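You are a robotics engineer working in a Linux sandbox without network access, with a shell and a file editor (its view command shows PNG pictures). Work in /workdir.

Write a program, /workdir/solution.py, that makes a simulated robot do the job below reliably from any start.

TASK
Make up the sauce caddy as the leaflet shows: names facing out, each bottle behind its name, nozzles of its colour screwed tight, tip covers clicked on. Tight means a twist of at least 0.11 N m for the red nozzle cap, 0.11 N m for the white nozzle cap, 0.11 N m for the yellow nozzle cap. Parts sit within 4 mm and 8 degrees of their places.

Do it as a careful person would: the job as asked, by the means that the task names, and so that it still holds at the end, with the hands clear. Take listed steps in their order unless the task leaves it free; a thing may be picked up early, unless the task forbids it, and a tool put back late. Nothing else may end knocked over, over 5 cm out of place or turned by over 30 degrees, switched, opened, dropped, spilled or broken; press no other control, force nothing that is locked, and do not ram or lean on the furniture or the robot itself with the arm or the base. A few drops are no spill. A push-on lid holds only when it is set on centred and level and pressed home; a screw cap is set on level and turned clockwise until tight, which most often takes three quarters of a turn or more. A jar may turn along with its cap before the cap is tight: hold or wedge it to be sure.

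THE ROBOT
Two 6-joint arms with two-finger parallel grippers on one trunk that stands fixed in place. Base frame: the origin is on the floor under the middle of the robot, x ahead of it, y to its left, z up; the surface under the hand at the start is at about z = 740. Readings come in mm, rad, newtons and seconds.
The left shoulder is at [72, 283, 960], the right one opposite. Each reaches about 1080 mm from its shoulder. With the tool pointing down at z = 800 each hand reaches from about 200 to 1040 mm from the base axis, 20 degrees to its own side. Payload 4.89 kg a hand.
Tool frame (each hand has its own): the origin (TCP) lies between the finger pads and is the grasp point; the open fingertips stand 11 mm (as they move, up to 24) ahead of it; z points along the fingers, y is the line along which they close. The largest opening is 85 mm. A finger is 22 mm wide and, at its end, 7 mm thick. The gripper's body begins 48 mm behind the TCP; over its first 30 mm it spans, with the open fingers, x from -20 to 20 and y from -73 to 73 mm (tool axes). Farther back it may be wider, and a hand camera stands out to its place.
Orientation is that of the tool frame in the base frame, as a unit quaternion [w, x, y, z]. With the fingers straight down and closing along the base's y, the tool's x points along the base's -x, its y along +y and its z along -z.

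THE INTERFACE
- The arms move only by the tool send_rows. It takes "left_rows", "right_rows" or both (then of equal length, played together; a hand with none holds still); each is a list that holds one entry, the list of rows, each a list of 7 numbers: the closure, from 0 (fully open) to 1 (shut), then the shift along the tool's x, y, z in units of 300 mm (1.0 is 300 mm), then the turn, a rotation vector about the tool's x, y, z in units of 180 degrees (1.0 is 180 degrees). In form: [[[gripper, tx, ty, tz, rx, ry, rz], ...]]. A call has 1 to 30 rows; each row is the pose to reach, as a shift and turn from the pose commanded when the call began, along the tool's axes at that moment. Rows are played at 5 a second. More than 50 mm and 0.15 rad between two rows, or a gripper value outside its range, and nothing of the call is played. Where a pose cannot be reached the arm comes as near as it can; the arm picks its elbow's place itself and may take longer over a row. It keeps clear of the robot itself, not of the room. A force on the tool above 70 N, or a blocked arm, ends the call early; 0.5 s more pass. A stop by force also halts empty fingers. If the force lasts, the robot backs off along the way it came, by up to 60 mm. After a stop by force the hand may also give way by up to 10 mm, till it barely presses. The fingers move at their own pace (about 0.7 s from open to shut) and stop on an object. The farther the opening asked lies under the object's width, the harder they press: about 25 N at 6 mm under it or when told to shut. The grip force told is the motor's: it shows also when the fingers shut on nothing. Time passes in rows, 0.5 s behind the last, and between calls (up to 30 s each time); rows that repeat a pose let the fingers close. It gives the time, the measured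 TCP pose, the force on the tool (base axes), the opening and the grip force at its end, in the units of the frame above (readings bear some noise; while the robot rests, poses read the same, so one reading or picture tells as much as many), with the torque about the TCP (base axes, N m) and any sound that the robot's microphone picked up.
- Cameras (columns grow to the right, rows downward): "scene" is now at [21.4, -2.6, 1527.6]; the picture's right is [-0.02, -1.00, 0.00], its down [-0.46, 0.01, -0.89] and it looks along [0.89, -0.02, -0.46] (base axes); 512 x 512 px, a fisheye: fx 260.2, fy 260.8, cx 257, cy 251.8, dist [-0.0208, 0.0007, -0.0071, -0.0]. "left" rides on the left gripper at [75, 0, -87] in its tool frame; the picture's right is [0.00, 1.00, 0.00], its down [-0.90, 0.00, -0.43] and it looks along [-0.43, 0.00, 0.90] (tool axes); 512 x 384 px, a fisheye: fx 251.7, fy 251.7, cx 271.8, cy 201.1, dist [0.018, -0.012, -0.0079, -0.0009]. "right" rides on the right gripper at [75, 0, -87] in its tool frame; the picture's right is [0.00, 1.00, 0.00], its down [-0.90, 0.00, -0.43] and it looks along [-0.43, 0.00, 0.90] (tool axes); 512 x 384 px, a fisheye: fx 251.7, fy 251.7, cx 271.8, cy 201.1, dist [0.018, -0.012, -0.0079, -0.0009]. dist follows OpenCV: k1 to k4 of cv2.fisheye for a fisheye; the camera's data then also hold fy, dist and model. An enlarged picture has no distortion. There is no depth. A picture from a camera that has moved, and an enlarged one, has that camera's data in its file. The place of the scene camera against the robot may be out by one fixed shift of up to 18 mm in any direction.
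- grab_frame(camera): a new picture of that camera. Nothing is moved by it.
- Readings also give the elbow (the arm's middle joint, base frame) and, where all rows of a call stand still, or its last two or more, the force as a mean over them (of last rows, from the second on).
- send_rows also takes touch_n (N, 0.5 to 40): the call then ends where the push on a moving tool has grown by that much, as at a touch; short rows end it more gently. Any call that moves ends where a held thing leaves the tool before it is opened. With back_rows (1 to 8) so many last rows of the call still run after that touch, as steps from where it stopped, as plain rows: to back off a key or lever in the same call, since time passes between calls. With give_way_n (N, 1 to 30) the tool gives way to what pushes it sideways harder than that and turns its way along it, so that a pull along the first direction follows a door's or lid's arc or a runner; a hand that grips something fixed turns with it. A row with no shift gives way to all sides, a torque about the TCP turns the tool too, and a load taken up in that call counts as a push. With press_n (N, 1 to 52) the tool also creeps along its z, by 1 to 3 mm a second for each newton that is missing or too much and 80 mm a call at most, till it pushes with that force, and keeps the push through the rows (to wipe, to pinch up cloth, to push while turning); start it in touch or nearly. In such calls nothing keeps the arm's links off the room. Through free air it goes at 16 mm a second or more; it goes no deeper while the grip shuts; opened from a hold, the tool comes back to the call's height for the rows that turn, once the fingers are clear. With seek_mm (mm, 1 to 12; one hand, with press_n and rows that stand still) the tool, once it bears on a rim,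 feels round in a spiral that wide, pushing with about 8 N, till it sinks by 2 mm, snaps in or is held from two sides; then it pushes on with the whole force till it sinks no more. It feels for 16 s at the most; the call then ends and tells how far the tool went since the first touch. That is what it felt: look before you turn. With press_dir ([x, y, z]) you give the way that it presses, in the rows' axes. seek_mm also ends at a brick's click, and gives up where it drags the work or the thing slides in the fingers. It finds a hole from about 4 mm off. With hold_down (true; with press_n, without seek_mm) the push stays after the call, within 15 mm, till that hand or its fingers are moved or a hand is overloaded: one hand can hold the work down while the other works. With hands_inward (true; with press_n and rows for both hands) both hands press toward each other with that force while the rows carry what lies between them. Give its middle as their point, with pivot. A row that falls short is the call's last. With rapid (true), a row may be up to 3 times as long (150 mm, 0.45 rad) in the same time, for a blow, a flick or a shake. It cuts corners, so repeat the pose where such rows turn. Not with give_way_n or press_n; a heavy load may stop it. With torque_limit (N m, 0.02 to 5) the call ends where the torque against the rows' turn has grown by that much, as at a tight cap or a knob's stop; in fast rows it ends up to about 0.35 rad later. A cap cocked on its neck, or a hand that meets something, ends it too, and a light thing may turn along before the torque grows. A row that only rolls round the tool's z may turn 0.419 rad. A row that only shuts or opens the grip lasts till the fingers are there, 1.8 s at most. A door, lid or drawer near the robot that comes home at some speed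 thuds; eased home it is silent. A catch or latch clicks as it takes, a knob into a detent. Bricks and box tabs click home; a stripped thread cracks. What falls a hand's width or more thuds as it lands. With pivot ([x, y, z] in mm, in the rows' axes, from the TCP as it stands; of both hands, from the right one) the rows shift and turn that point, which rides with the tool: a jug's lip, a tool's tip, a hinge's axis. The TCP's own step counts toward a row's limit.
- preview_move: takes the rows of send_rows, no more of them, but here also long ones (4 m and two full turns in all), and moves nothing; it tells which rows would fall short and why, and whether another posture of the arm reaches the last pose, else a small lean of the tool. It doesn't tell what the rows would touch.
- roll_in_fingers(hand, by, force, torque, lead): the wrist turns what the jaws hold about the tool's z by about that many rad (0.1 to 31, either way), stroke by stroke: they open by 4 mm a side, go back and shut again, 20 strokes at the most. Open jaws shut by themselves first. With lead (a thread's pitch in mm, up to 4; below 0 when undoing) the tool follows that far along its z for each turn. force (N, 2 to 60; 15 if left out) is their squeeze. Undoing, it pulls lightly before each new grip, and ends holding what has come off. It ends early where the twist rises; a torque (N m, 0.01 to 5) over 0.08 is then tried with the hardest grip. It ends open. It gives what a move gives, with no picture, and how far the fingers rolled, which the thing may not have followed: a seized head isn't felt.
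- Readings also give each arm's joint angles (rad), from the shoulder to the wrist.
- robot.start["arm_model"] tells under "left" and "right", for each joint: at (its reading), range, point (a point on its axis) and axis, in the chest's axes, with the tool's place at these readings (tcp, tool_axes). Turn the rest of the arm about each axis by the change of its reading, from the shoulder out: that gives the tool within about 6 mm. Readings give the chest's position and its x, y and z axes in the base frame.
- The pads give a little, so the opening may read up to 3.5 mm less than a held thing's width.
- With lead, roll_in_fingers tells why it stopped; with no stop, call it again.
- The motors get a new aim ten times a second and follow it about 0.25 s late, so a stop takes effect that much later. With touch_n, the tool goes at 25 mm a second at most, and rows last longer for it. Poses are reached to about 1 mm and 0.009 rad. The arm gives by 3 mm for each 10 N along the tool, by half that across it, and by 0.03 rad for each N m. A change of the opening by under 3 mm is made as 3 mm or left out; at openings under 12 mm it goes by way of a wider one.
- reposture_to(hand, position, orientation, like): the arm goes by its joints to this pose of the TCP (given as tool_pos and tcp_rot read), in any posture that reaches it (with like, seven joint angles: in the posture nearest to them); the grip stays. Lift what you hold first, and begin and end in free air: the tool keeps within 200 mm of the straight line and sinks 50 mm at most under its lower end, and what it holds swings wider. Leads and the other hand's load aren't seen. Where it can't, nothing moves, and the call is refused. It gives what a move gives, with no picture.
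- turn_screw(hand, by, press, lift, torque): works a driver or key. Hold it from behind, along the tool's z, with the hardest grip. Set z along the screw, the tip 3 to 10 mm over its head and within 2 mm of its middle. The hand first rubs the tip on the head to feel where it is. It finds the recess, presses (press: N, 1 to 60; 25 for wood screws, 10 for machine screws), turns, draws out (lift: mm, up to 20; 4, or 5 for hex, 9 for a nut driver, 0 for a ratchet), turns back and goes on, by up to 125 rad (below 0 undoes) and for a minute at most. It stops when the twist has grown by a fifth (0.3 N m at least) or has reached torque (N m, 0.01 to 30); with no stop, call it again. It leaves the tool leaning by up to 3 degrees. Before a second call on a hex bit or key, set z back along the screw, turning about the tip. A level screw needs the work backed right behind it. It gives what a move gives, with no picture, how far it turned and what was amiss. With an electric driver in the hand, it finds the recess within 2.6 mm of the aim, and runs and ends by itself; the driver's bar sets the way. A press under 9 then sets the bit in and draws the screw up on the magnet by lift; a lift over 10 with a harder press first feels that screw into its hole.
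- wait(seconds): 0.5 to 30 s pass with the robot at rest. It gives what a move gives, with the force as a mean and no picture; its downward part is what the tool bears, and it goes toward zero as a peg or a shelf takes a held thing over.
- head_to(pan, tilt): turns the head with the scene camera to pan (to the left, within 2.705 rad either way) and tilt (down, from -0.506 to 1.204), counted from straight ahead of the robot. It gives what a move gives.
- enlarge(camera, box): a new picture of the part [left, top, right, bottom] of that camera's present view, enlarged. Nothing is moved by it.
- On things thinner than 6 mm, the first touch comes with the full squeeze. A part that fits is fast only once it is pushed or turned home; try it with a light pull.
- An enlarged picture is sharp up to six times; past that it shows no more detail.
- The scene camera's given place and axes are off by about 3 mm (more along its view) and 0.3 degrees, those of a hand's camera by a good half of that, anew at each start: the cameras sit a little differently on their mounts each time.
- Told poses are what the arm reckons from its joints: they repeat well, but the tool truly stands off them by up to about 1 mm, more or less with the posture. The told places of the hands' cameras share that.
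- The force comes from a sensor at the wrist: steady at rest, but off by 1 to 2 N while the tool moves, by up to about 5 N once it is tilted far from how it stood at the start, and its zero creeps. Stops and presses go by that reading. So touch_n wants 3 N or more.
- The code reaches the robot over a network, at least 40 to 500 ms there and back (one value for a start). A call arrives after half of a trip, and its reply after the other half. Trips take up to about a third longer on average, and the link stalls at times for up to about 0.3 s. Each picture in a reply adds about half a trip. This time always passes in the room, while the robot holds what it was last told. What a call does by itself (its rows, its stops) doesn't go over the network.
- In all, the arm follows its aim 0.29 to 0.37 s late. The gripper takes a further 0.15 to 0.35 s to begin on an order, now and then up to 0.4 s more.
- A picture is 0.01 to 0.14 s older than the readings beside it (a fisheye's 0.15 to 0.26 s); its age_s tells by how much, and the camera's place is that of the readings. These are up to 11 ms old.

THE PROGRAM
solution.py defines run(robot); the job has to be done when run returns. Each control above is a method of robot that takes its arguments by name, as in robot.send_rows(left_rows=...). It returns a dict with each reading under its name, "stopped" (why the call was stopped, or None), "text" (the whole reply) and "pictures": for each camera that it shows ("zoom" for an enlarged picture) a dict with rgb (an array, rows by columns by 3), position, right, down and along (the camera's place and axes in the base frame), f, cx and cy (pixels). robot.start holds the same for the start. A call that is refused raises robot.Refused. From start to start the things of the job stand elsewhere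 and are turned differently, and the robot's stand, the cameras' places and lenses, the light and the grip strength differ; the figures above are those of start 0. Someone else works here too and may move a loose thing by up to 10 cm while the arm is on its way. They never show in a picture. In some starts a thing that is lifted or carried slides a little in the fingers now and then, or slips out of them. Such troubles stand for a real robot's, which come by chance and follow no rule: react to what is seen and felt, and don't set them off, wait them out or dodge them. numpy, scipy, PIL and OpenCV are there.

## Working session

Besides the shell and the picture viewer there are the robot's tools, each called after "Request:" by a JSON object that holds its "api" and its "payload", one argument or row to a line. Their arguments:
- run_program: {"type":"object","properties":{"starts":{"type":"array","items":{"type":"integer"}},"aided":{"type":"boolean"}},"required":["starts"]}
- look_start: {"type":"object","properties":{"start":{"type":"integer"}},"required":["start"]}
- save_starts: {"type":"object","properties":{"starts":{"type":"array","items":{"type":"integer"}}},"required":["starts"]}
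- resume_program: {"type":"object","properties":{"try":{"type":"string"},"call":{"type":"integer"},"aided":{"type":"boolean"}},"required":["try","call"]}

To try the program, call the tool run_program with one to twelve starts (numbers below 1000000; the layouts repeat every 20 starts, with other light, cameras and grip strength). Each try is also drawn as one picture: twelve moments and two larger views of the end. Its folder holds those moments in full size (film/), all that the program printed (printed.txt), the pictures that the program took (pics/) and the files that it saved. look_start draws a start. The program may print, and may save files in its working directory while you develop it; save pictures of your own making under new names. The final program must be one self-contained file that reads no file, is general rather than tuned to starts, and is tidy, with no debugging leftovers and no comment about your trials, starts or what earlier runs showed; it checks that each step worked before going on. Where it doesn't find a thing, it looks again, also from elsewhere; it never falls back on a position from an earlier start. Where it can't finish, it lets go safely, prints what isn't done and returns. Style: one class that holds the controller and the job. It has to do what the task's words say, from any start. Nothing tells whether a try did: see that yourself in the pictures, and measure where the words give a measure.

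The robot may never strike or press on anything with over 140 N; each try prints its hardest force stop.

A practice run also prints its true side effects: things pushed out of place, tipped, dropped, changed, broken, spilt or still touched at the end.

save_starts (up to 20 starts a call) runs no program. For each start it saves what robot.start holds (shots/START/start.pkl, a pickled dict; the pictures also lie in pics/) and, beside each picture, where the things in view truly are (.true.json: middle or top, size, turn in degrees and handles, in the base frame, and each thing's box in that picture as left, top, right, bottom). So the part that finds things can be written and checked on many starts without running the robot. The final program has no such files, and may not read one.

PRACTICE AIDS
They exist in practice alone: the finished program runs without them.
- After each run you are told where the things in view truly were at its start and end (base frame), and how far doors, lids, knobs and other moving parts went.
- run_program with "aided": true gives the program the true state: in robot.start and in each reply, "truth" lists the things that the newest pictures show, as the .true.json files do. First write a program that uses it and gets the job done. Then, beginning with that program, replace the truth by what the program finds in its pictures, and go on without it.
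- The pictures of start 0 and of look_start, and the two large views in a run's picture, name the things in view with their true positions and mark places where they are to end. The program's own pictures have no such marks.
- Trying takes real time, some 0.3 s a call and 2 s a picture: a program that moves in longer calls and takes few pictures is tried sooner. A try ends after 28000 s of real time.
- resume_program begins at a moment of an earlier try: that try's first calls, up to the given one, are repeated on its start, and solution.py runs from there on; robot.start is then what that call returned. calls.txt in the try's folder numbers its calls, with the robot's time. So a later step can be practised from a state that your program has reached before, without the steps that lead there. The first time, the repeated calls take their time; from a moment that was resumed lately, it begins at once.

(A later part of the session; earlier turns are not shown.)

Request:
{"api": "run_program", "payload": {
  "starts": [201,202,204,205,208,211,213,214,215,217,218,219]
}}

```text
start 201: the program ran to its end; ended at 922 s after 418 calls; force stops 0; side effects: none; picture: runs/029_start201/film.png
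truly, at the start (base frame, mm): sauce caddy middle [721.0, -146.0, 764.0], turned 92.0 degrees; name strip middle [800.0, -347.0, 775.0], turned -91.0 degrees; red sauce bottle middle [819.0, 243.0, 811.0], turned -141.0 degrees; white sauce bottle middle [768.0, 103.0, 811.0], turned -53.0 degrees; yellow sauce bottle middle [593.0, 174.0, 811.0], turned -60.0 degrees; red nozzle cap middle [591.0, -145.0, 763.0], turned 180.0 degrees; red tip cover middle [753.0, -536.0, 747.0], turned -21.0 degrees; white nozzle cap middle [634.0, -374.0, 763.0], turned -48.0 degrees; white tip cover middle [656.0, -296.0, 747.0], turned -125.0 degrees; yellow nozzle cap middle [567.0, -19.0, 763.0], turned 118.0 degrees; yellow tip cover middle [723.0, -430.0, 747.0], turned -113.0 degrees; drying rest middle [800.0, -347.0, 753.0], turned -91.0 degrees
truly, at the end (base frame, mm): sauce caddy middle [721.0, -146.0, 764.0], turned 92.0 degrees; name strip middle [758.0, -146.0, 776.0], turned 92.0 degrees; red sauce bottle middle [719.0, -219.0, 820.0], turned 180.0 degrees; white sauce bottle middle [716.0, -146.0, 820.0], turned -92.0 degrees; yellow sauce bottle middle [714.0, -74.0, 820.0], turned -49.0 degrees; red nozzle cap middle [719.0, -219.0, 901.0], turned -26.0 degrees; red tip cover middle [719.0, -219.0, 924.0], turned 98.0 degrees; white nozzle cap middle [716.0, -146.0, 901.0], turned 141.0 degrees; white tip cover middle [716.0, -146.0, 924.0], turned -177.0 degrees; yellow nozzle cap middle [714.0, -74.0, 901.0], turned -95.0 degrees; yellow tip cover middle [714.0, -74.0, 924.0], turned -157.0 degrees
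Trouble: the red cover slipped.
The caddy is made up.

start 202: the program ran to its end; ended at 909 s after 407 calls; force stops 0; side effects: none; picture: runs/029_start202/film.png
truly, at the start (base frame, mm): sauce caddy middle [622.0, -74.0, 764.0], turned -80.0 degrees; name strip middle [759.0, -326.0, 775.0], turned -96.0 degrees; red sauce bottle middle [500.0, 344.0, 811.0], turned 36.0 degrees; white sauce bottle middle [750.0, 102.0, 811.0], turned 7.0 degrees; yellow sauce bottle middle [598.0, 277.0, 811.0], turned -111.0 degrees; red nozzle cap middle [483.0, -236.0, 763.0], turned -45.0 degrees; red tip cover middle [733.0, -472.0, 747.0], turned 21.0 degrees; white nozzle cap middle [742.0, -113.0, 763.0], turned 4.0 degrees; white tip cover middle [767.0, -195.0, 747.0], turned -139.0 degrees; yellow nozzle cap middle [597.0, -310.0, 763.0], turned -98.0 degrees; yellow tip cover middle [675.0, -293.0, 749.0], turned -107.0 degrees; drying rest middle [759.0, -326.0, 753.0], turned -96.0 degrees; leaflet middle [943.0, -405.0, 873.0], turned -85.0 degrees
truly, at the end (base frame, mm): sauce caddy middle [624.0, -74.0, 764.0], turned -80.0 degrees; name strip middle [588.0, -80.0, 776.0], turned -80.0 degrees; red sauce bottle middle [616.0, -2.0, 820.0], turned -4.0 degrees; white sauce bottle middle [629.0, -74.0, 820.0], turned -24.0 degrees; yellow sauce bottle middle [642.0, -144.0, 820.0], turned -92.0 degrees; red nozzle cap middle [616.0, -2.0, 901.0], turned 133.0 degrees; red tip cover middle [616.0, -2.0, 924.0], turned -148.0 degrees; white nozzle cap middle [629.0, -74.0, 901.0], turned -165.0 degrees; white tip cover middle [629.0, -74.0, 924.0], turned 172.0 degrees; yellow nozzle cap middle [642.0, -144.0, 901.0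], turned 77.0 degrees; yellow tip cover middle [642.0, -144.0, 924.0], turned -97.0 degrees
Trouble: the yellow bottle slipped.
Trouble: the white cap slipped.
Trouble: the white cover is not where it was.
The caddy is made up.

start 204: the program ran to its end; ended at 1003 s after 426 calls; force stops 0; side effects: none; picture: runs/029_start204/film.png
truly, at the start (base frame, mm): sauce caddy middle [714.0, -58.0, 764.0], turned -87.0 degrees; name strip middle [736.0, -371.0, 775.0], turned -90.0 degrees; red sauce bottle middle [851.0, 411.0, 811.0], turned -135.0 degrees; white sauce bottle middle [640.0, 138.0, 811.0], turned -71.0 degrees; yellow sauce bottle middle [884.0, 157.0, 811.0], turned -135.0 degrees; red nozzle cap middle [892.0, -304.0, 763.0], turned 47.0 degrees; red tip cover middle [674.0, -502.0, 747.0], turned -42.0 degrees; white nozzle cap middle [904.0, -119.0, 763.0], turned 74.0 degrees; white tip cover middle [801.0, -170.0, 747.0], turned 60.0 degrees; yellow nozzle cap middle [620.0, -295.0, 763.0], turned 81.0 degrees; yellow tip cover middle [832.0, -324.0, 747.0], turned 84.0 degrees; drying rest middle [736.0, -371.0, 753.0], turned -90.0 degrees
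truly, at the end (base frame, mm): sauce caddy middle [715.0, -58.0, 764.0], turned -87.0 degrees; name strip middle [677.0, -60.0, 776.0], turned -87.0 degrees; red sauce bottle middle [716.0, 14.0, 820.0], turned -158.0 degrees; white sauce bottle middle [719.0, -58.0, 820.0], turned -51.0 degrees; yellow sauce bottle middle [724.0, -131.0, 820.0], turned -173.0 degrees; red nozzle cap middle [716.0, 14.0, 901.0], turned -43.0 degrees; red tip cover middle [716.0, 14.0, 924.0], turned -158.0 degrees; white nozzle cap middle [719.0, -58.0, 901.0], turned -106.0 degrees; white tip cover middle [719.0, -58.0, 924.0], turned -159.0 degrees; yellow nozzle cap middle [724.0, -131.0, 901.0], turned -106.0 degrees; yellow tip cover middle [724.0, -131.0, 924.0], turned -175.0 degrees
Trouble: the left arm was stopped on its way.
Trouble: the red cap slipped.
Trouble: the white cap slipped.
The caddy is made up.

start 205: the program ran to its end; ended at 878 s after 417 calls; force stops 0; side effects: none; picture: runs/029_start205/film.png
truly, at the start (base frame, mm): sauce caddy middle [807.0, -92.0, 764.0], turned -87.0 degrees; name strip middle [898.0, -371.0, 775.0], turned -90.0 degrees; red sauce bottle middle [676.0, 278.0, 811.0], turned 172.0 degrees; white sauce bottle middle [911.0, 27.0, 811.0], turned -118.0 degrees; yellow sauce bottle middle [665.0, 184.0, 811.0], turned 150.0 degrees; red nozzle cap middle [649.0, -260.0, 763.0], turned -97.0 degrees; red tip cover middle [781.0, -475.0, 749.0], turned -69.0 degrees; white nozzle cap middle [610.0, -496.0, 763.0], turned 159.0 degrees; white tip cover middle [738.0, -244.0, 747.0], turned -4.0 degrees; yellow nozzle cap middle [923.0, -92.0, 763.0], turned 77.0 degrees; yellow tip cover middle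 [824.0, -405.0, 747.0], turned 173.0 degrees; drying rest middle [898.0, -371.0, 753.0], turned -90.0 degrees
truly, at the end (base frame, mm): sauce caddy middle [808.0, -92.0, 764.0], turned -87.0 degrees; name strip middle [770.0, -94.0, 776.0], turned -87.0 degrees; red sauce bottle middle [809.0, -20.0, 820.0], turned 145.0 degrees; white sauce bottle middle [814.0, -91.0, 820.0], turned -117.0 degrees; yellow sauce bottle middle [817.0, -163.0, 820.0], turned 163.0 degrees; red nozzle cap middle [809.0, -20.0, 901.0], turned 80.0 degrees; red tip cover middle [809.0, -20.0, 924.0], turned -26.0 degrees; white nozzle cap middle [814.0, -91.0, 901.0], turned -16.0 degrees; white tip cover middle [814.0, -91.0, 924.0], turned -158.0 degrees; yellow nozzle cap middle [817.0, -163.0, 901.0], turned 176.0 degrees; yellow tip cover middle [817.0, -163.0, 924.0], turned -77.0 degrees
Trouble: the white bottle slipped.
The caddy is made up.

start 208: the program ran to its end; ended at 906 s after 435 calls; force stops 0; side effects: none; picture: runs/029_start208/film.png
truly, at the start (base frame, mm): sauce caddy middle [778.0, 88.0, 764.0], turned 7.0 degrees; name strip middle [866.0, -183.0, 775.0], turned -96.0 degrees; red sauce bottle middle [654.0, 495.0, 811.0], turned -96.0 degrees; white sauce bottle middle [857.0, 248.0, 811.0], turned -89.0 degrees; yellow sauce bottle middle [689.0, 350.0, 811.0], turned -119.0 degrees; red nozzle cap middle [671.0, -36.0, 763.0], turned 174.0 degrees; red tip cover middle [820.0, -353.0, 747.0], turned 77.0 degrees; white nozzle cap middle [619.0, -234.0, 763.0], turned 15.0 degrees; white tip cover middle [806.0, -87.0, 749.0], turned -117.0 degrees; yellow nozzle cap middle [530.0, -190.0, 763.0], turned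 -101.0 degrees; yellow tip cover middle [764.0, -103.0, 747.0], turned 136.0 degrees; drying rest middle [866.0, -183.0, 753.0], turned -96.0 degrees; leaflet middle [1014.0, -131.0, 873.0], turned -91.0 degrees
truly, at the end (base frame, mm): sauce caddy middle [778.0, 89.0, 764.0], turned 7.0 degrees; name strip middle [782.0, 52.0, 776.0], turned 7.0 degrees; red sauce bottle middle [705.0, 85.0, 820.0], turned -133.0 degrees; white sauce bottle middle [777.0, 94.0, 820.0], turned -103.0 degrees; yellow sauce bottle middle [850.0, 103.0, 820.0], turned -143.0 degrees; red nozzle cap middle [705.0, 85.0, 901.0], turned -14.0 degrees; red tip cover middle [705.0, 85.0, 924.0], turned -152.0 degrees; white nozzle cap middle [777.0, 95.0, 901.0], turned 30.0 degrees; white tip cover middle [777.0, 95.0, 924.0], turned -112.0 degrees; yellow nozzle cap middle [850.0, 103.0, 901.0], turned -73.0 degrees; yellow tip cover middle [850.0, 103.0, 924.0], turned -112.0 degrees
Trouble: the white cover is not where it was.
The caddy is made up.

start 211: the program ran to its end; ended at 851 s after 385 calls; force stops 0; side effects: none; picture: runs/029_start211/film.png
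truly, at the start (base frame, mm): sauce caddy middle [727.0, -127.0, 764.0], turned -114.0 degrees; name strip middle [859.0, -420.0, 775.0], turned -109.0 degrees; red sauce bottle middle [664.0, 314.0, 811.0], turned 93.0 degrees; white sauce bottle middle [808.0, 66.0, 811.0], turned 30.0 degrees; yellow sauce bottle middle [725.0, 114.0, 811.0], turned -94.0 degrees; red nozzle cap middle [564.0, -379.0, 763.0], turned -113.0 degrees; red tip cover middle [782.0, -554.0, 747.0], turned -75.0 degrees; white nozzle cap middle [747.0, -365.0, 763.0], turned 71.0 degrees; white tip cover middle [746.0, -285.0, 749.0], turned -111.0 degrees; yellow nozzle cap middle [720.0, -481.0, 763.0], turned -36.0 degrees; yellow tip cover middle [788.0, -487.0, 747.0], turned 59.0 degrees
truly, at the end (base frame, mm): sauce caddy middle [727.0, -127.0, 764.0], turned -115.0 degrees; name strip middle [693.0, -112.0, 776.0], turned -115.0 degrees; red sauce bottle middle [761.0, -63.0, 820.0], turned 63.0 degrees; white sauce bottle middle [731.0, -130.0, 820.0], turned -26.0 degrees; yellow sauce bottle middle [702.0, -195.0, 820.0], turned -99.0 degrees; red nozzle cap middle [761.0, -63.0, 901.0], turned 68.0 degrees; red tip cover middle [761.0, -63.0, 924.0], turned -176.0 degrees; white nozzle cap middle [731.0, -130.0, 901.0], turned -112.0 degrees; white tip cover middle [731.0, -130.0, 924.0], turned -75.0 degrees; yellow nozzle cap middle [702.0, -195.0, 901.0], turned 154.0 degrees; yellow tip cover middle [702.0, -195.0, 924.0], turned -171.0 degrees
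The caddy is made up.

start 213: the program ran to its end; ended at 932 s after 373 calls; force stops 0; side effects: none; picture: runs/029_start213/film.png
truly, at the start (base frame, mm): sauce caddy middle [632.0, -62.0, 764.0], turned -100.0 degrees; name strip middle [799.0, -290.0, 775.0], turned -79.0 degrees; red sauce bottle middle [650.0, 358.0, 811.0], turned -100.0 degrees; white sauce bottle middle [625.0, 132.0, 811.0], turned -90.0 degrees; yellow sauce bottle middle [660.0, 223.0, 811.0], turned -60.0 degrees; red nozzle cap middle [778.0, -91.0, 763.0], turned 16.0 degrees; red tip cover middle [647.0, -314.0, 747.0], turned 156.0 degrees; white nozzle cap middle [602.0, -487.0, 763.0], turned 5.0 degrees; white tip cover middle [689.0, -211.0, 749.0], turned -115.0 degrees; yellow nozzle cap middle [625.0, -225.0, 763.0], turned -20.0 degrees; yellow tip cover middle [780.0, -422.0, 747.0], turned -23.0 degrees; drying rest middle [799.0, -290.0, 753.0], turned -79.0 degrees; leaflet middle [989.0, -395.0, 873.0], turned -92.0 degrees
truly, at the end (base frame, mm): sauce caddy middle [634.0, -62.0, 764.0], turned -100.0 degrees; name strip middle [597.0, -56.0, 776.0], turned -100.0 degrees; red sauce bottle middle [652.0, 8.0, 820.0], turned -131.0 degrees; white sauce bottle middle [638.0, -63.0, 820.0], turned -80.0 degrees; yellow sauce bottle middle [626.0, -134.0, 820.0], turned -110.0 degrees; red nozzle cap middle [652.0, 8.0, 901.0], turned -168.0 degrees; red tip cover middle [652.0, 8.0, 924.0], turned -159.0 degrees; white nozzle cap middle [638.0, -63.0, 901.0], turned -154.0 degrees; white tip cover middle [638.0, -63.0, 924.0], turned -94.0 degrees; yellow nozzle cap middle [626.0, -134.0, 901.0], turned 53.0 degrees; yellow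 tip cover middle [626.0, -134.0, 924.0], turned -178.0 degrees
The caddy is made up.

start 214: the program ran to its end; ended at 963 s after 438 calls; force stops 0; side effects: none; picture: runs/029_start214/film.png
truly, at the start (base frame, mm): sauce caddy middle [767.0, -122.0, 764.0], turned -163.0 degrees; name strip middle [924.0, -332.0, 775.0], turned -86.0 degrees; red sauce bottle middle [895.0, 263.0, 811.0], turned -88.0 degrees; white sauce bottle middle [769.0, 7.0, 811.0], turned -52.0 degrees; yellow sauce bottle middle [910.0, 150.0, 811.0], turned -58.0 degrees; red nozzle cap middle [778.0, -562.0, 763.0], turned -31.0 degrees; red tip cover middle [866.0, -517.0, 747.0], turned -69.0 degrees; white nozzle cap middle [772.0, -345.0, 763.0], turned -169.0 degrees; white tip cover middle [848.0, -303.0, 747.0], turned 12.0 degrees; yellow nozzle cap middle [780.0, -261.0, 763.0], turned -155.0 degrees; yellow tip cover middle [864.0, -418.0, 749.0], turned -75.0 degrees
truly, at the end (base frame, mm): sauce caddy middle [767.0, -123.0, 764.0], turned -164.0 degrees; name strip middle [757.0, -87.0, 776.0], turned -164.0 degrees; red sauce bottle middle [838.0, -108.0, 820.0], turned -123.0 degrees; white sauce bottle middle [769.0, -127.0, 820.0], turned -55.0 degrees; yellow sauce bottle middle [701.0, -148.0, 820.0], turned -74.0 degrees; red nozzle cap middle [838.0, -108.0, 901.0], turned 160.0 degrees; red tip cover middle [838.0, -108.0, 924.0], turned -114.0 degrees; white nozzle cap middle [769.0, -127.0, 901.0], turned 6.0 degrees; white tip cover middle [769.0, -127.0, 924.0], turned -74.0 degrees; yellow nozzle cap middle [701.0, -148.0, 901.0], turned 18.0 degrees; yellow tip cover middle [701.0, -148.0, 924.0], turned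 164.0 degrees
Trouble: the left arm was stopped on its way.
Trouble: the left arm was stopped on its way.
Trouble: the yellow cover slipped.
The caddy is made up.

start 215: the program ran to its end; ended at 885 s after 395 calls; force stops 0; side effects: none; picture: runs/029_start215/film.png
truly, at the start (base frame, mm): sauce caddy middle [628.0, -70.0, 764.0], turned -89.0 degrees; name strip middle [764.0, -385.0, 775.0], turned -86.0 degrees; red sauce bottle middle [525.0, 203.0, 811.0], turned -174.0 degrees; white sauce bottle middle [728.0, 10.0, 811.0], turned -111.0 degrees; yellow sauce bottle middle [704.0, 202.0, 811.0], turned 148.0 degrees; red nozzle cap middle [556.0, -453.0, 763.0], turned -99.0 degrees; red tip cover middle [596.0, -369.0, 747.0], turned -168.0 degrees; white nozzle cap middle [490.0, -225.0, 763.0], turned 20.0 degrees; white tip cover middle [707.0, -217.0, 747.0], turned -33.0 degrees; yellow nozzle cap middle [502.0, -104.0, 763.0], turned -177.0 degrees; yellow tip cover middle [576.0, -290.0, 749.0], turned -119.0 degrees; drying rest middle [764.0, -385.0, 753.0], turned -86.0 degrees
truly, at the end (base frame, mm): sauce caddy middle [628.0, -70.0, 764.0], turned -89.0 degrees; name strip middle [591.0, -71.0, 776.0], turned -89.0 degrees; red sauce bottle middle [632.0, 2.0, 820.0], turned 166.0 degrees; white sauce bottle middle [633.0, -70.0, 820.0], turned -145.0 degrees; yellow sauce bottle middle [635.0, -143.0, 820.0], turned 109.0 degrees; red nozzle cap middle [632.0, 2.0, 901.0], turned 108.0 degrees; red tip cover middle [632.0, 2.0, 924.0], turned -131.0 degrees; white nozzle cap middle [633.0, -70.0, 901.0], turned -165.0 degrees; white tip cover middle [633.0, -70.0, 924.0], turned -160.0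 degrees; yellow nozzle cap middle [635.0, -143.0, 901.0], turned -12.0 degrees; yellow tip cover middle [635.0, -143.0, 924.0], turned -108.0 degrees
Trouble: the red cover is not where it was.
The caddy is made up.

start 217: the program ran to its end; ended at 984 s after 445 calls; force stops 0; side effects: none; picture: runs/029_start217/film.png
truly, at the start (base frame, mm): sauce caddy middle [822.0, -70.0, 764.0], turned -84.0 degrees; name strip middle [909.0, -346.0, 775.0], turned -87.0 degrees; red sauce bottle middle [895.0, 293.0, 811.0], turned -98.0 degrees; white sauce bottle middle [810.0, 169.0, 811.0], turned -177.0 degrees; yellow sauce bottle middle [905.0, 181.0, 811.0], turned -125.0 degrees; red nozzle cap middle [985.0, -148.0, 763.0], turned 147.0 degrees; red tip cover middle [811.0, -415.0, 747.0], turned 130.0 degrees; white nozzle cap middle [635.0, -167.0, 763.0], turned -58.0 degrees; white tip cover middle [817.0, -266.0, 747.0], turned -103.0 degrees; yellow nozzle cap middle [720.0, -181.0, 763.0], turned 157.0 degrees; yellow tip cover middle [720.0, -234.0, 749.0], turned -55.0 degrees; drying rest middle [909.0, -346.0, 753.0], turned -87.0 degrees
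truly, at the end (base frame, mm): sauce caddy middle [823.0, -69.0, 764.0], turned -84.0 degrees; name strip middle [785.0, -74.0, 776.0], turned -84.0 degrees; red sauce bottle middle [820.0, 3.0, 820.0], turned -124.0 degrees; white sauce bottle middle [829.0, -70.0, 820.0], turned 137.0 degrees; yellow sauce bottle middle [836.0, -140.0, 820.0], turned 152.0 degrees; red nozzle cap middle [820.0, 3.0, 901.0], turned -52.0 degrees; red tip cover middle [820.0, 3.0, 924.0], turned -175.0 degrees; white nozzle cap middle [829.0, -70.0, 901.0], turned 105.0 degrees; white tip cover middle [829.0, -70.0, 924.0], turned -173.0 degrees; yellow nozzle cap middle [836.0, -140.0, 901.0], turned -35.0 degrees; yellow tip cover middle [836.0, -140.0, 924.0], turned -49.0 degrees
Trouble: the yellow bottle slipped.
Trouble: the yellow cap is not where it was.
The caddy is made up.

start 218: the program ran to its end; ended at 869 s after 392 calls; force stops 0; side effects: none; picture: runs/029_start218/film.png
truly, at the start (base frame, mm): sauce caddy middle [803.0, -12.0, 764.0], turned -94.0 degrees; name strip middle [907.0, -274.0, 775.0], turned -93.0 degrees; red sauce bottle middle [662.0, 324.0, 811.0], turned -1.0 degrees; white sauce bottle middle [726.0, 162.0, 811.0], turned 2.0 degrees; yellow sauce bottle middle [713.0, 246.0, 811.0], turned 115.0 degrees; red nozzle cap middle [649.0, -246.0, 763.0], turned 128.0 degrees; red tip cover middle [820.0, -377.0, 747.0], turned -142.0 degrees; white nozzle cap middle [768.0, -310.0, 763.0], turned -45.0 degrees; white tip cover middle [783.0, -194.0, 747.0], turned -70.0 degrees; yellow nozzle cap middle [947.0, 99.0, 763.0], turned -26.0 degrees; yellow tip cover middle [840.0, -212.0, 747.0], turned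 -50.0 degrees; drying rest middle [907.0, -274.0, 753.0], turned -93.0 degrees
truly, at the end (base frame, mm): sauce caddy middle [806.0, -12.0, 764.0], turned -94.0 degrees; name strip middle [769.0, -10.0, 776.0], turned -94.0 degrees; red sauce bottle middle [815.0, 59.0, 820.0], turned -15.0 degrees; white sauce bottle middle [810.0, -12.0, 820.0], turned -21.0 degrees; yellow sauce bottle middle [806.0, -83.0, 820.0], turned 52.0 degrees; red nozzle cap middle [815.0, 59.0, 901.0], turned -48.0 degrees; red tip cover middle [815.0, 59.0, 924.0], turned -152.0 degrees; white nozzle cap middle [810.0, -12.0, 901.0], turned 133.0 degrees; white tip cover middle [810.0, -12.0, 924.0], turned -162.0 degrees; yellow nozzle cap middle [806.0, -83.0, 901.0], turned 117.0 degrees; yellow tip cover middle [806.0, -83.0, 924.0], turned -162.0 degrees
The caddy is made up.

start 219: the program ran to its end; ended at 840 s after 398 calls; force stops 0; side effects: none; picture: runs/029_start219/film.png
truly, at the start (base frame, mm): sauce caddy middle [635.0, -12.0, 764.0], turned -15.0 degrees; name strip middle [771.0, -288.0, 775.0], turned -98.0 degrees; red sauce bottle middle [674.0, 415.0, 811.0], turned 8.0 degrees; white sauce bottle middle [667.0, 141.0, 811.0], turned -125.0 degrees; yellow sauce bottle middle [768.0, 196.0, 811.0], turned -87.0 degrees; red nozzle cap middle [553.0, -414.0, 763.0], turned -12.0 degrees; red tip cover middle [610.0, -308.0, 749.0], turned -66.0 degrees; white nozzle cap middle [690.0, -470.0, 763.0], turned 173.0 degrees; white tip cover middle [698.0, -138.0, 747.0], turned -32.0 degrees; yellow nozzle cap middle [841.0, -146.0, 763.0], turned 95.0 degrees; yellow tip cover middle [705.0, -284.0, 747.0], turned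 62.0 degrees; drying rest middle [771.0, -288.0, 753.0], turned -98.0 degrees; leaflet middle [966.0, -419.0, 873.0], turned -78.0 degrees
truly, at the end (base frame, mm): sauce caddy middle [635.0, -12.0, 764.0], turned -15.0 degrees; name strip middle [625.0, -48.0, 776.0], turned -15.0 degrees; red sauce bottle middle [567.0, 13.0, 820.0], turned -28.0 degrees; white sauce bottle middle [636.0, -9.0, 820.0], turned -141.0 degrees; yellow sauce bottle middle [706.0, -26.0, 820.0], turned -103.0 degrees; red nozzle cap middle [567.0, 13.0, 901.0], turned -161.0 degrees; red tip cover middle [567.0, 13.0, 924.0], turned -41.0 degrees; white nozzle cap middle [636.0, -9.0, 901.0], turned 16.0 degrees; white tip cover middle [636.0, -9.0, 924.0], turned -137.0 degrees; yellow nozzle cap middle [706.0, -26.0, 901.0], turned -75.0 degrees; yellow tip cover middle [706.0, -26.0, 924.0], turned -124.0 degrees
The caddy is made up.
```

```bash
cd /workdir && cmp solution.py /tmp/sol_27.py && echo same && python3 -m py_compile solution.py && echo compiles && wc -l solution.py && grep -nE "open\(|np\.load|pickle|imread|imwrite|truth|np\.save" solution.py | head; grep -nE "^class |^def " solution.py | head -40
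```

```text
same
compiles
1806 solution.py
26:def pose_at(xyz=(0, 0, 0), yaw=0.0, pitch=0.0):
33:def tool_at(xyz, yaw=0.0, tilt=0.0):
38:def heading_of(vector):
42:def yaw_of(pose):
46:def tilt_of(tool):
51:def lean_of(pose):
55:def wrap(angle):
59:def apply(pose, points):
63:def shifted(pose, by):
67:def nudge(step):
74:def swung(pose, axis, onto):
81:def step_of(pose):
92:def ring(radius, z, count=36, x=0.0):
97:def lathe(*profile):
101:def lattice(xs, ys, zs):
105:def line(start, end, count):
110:def circle(radius, z, count=36, x=0.0):
120:def rims(holes):
151:def kind_of(name):
155:def shape_of(name):
159:def middle_of(shape):
164:def centre_of(name, pose):
168:def bottom_of(name, pose):
172:def grounded(name, pose, height=0.0):
176:def fallen(name, yaws, rolls=(90,)):
185:def settled(name, pose):
193:def is_flat(name, pose):
197:def tip_ahead(opening):
202:def finger_solids(opening):
216:def make_view(picture, camera):
225:def camera_of(picture):
231:def project(view, points):
236:def sample(image, pixels):
241:def hull(pixels):
248:def outside_by(pixels, cloud):
253:def behind(points, solid, eye):
260:def contour(view, shape, pose, blockers=()):
294:def edge_offsets(view, pixels, normals, reach):
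306:def best_shift(view, pixels, normals, reach):
323:def pixel_rates(view, pose, points, freedoms):
```

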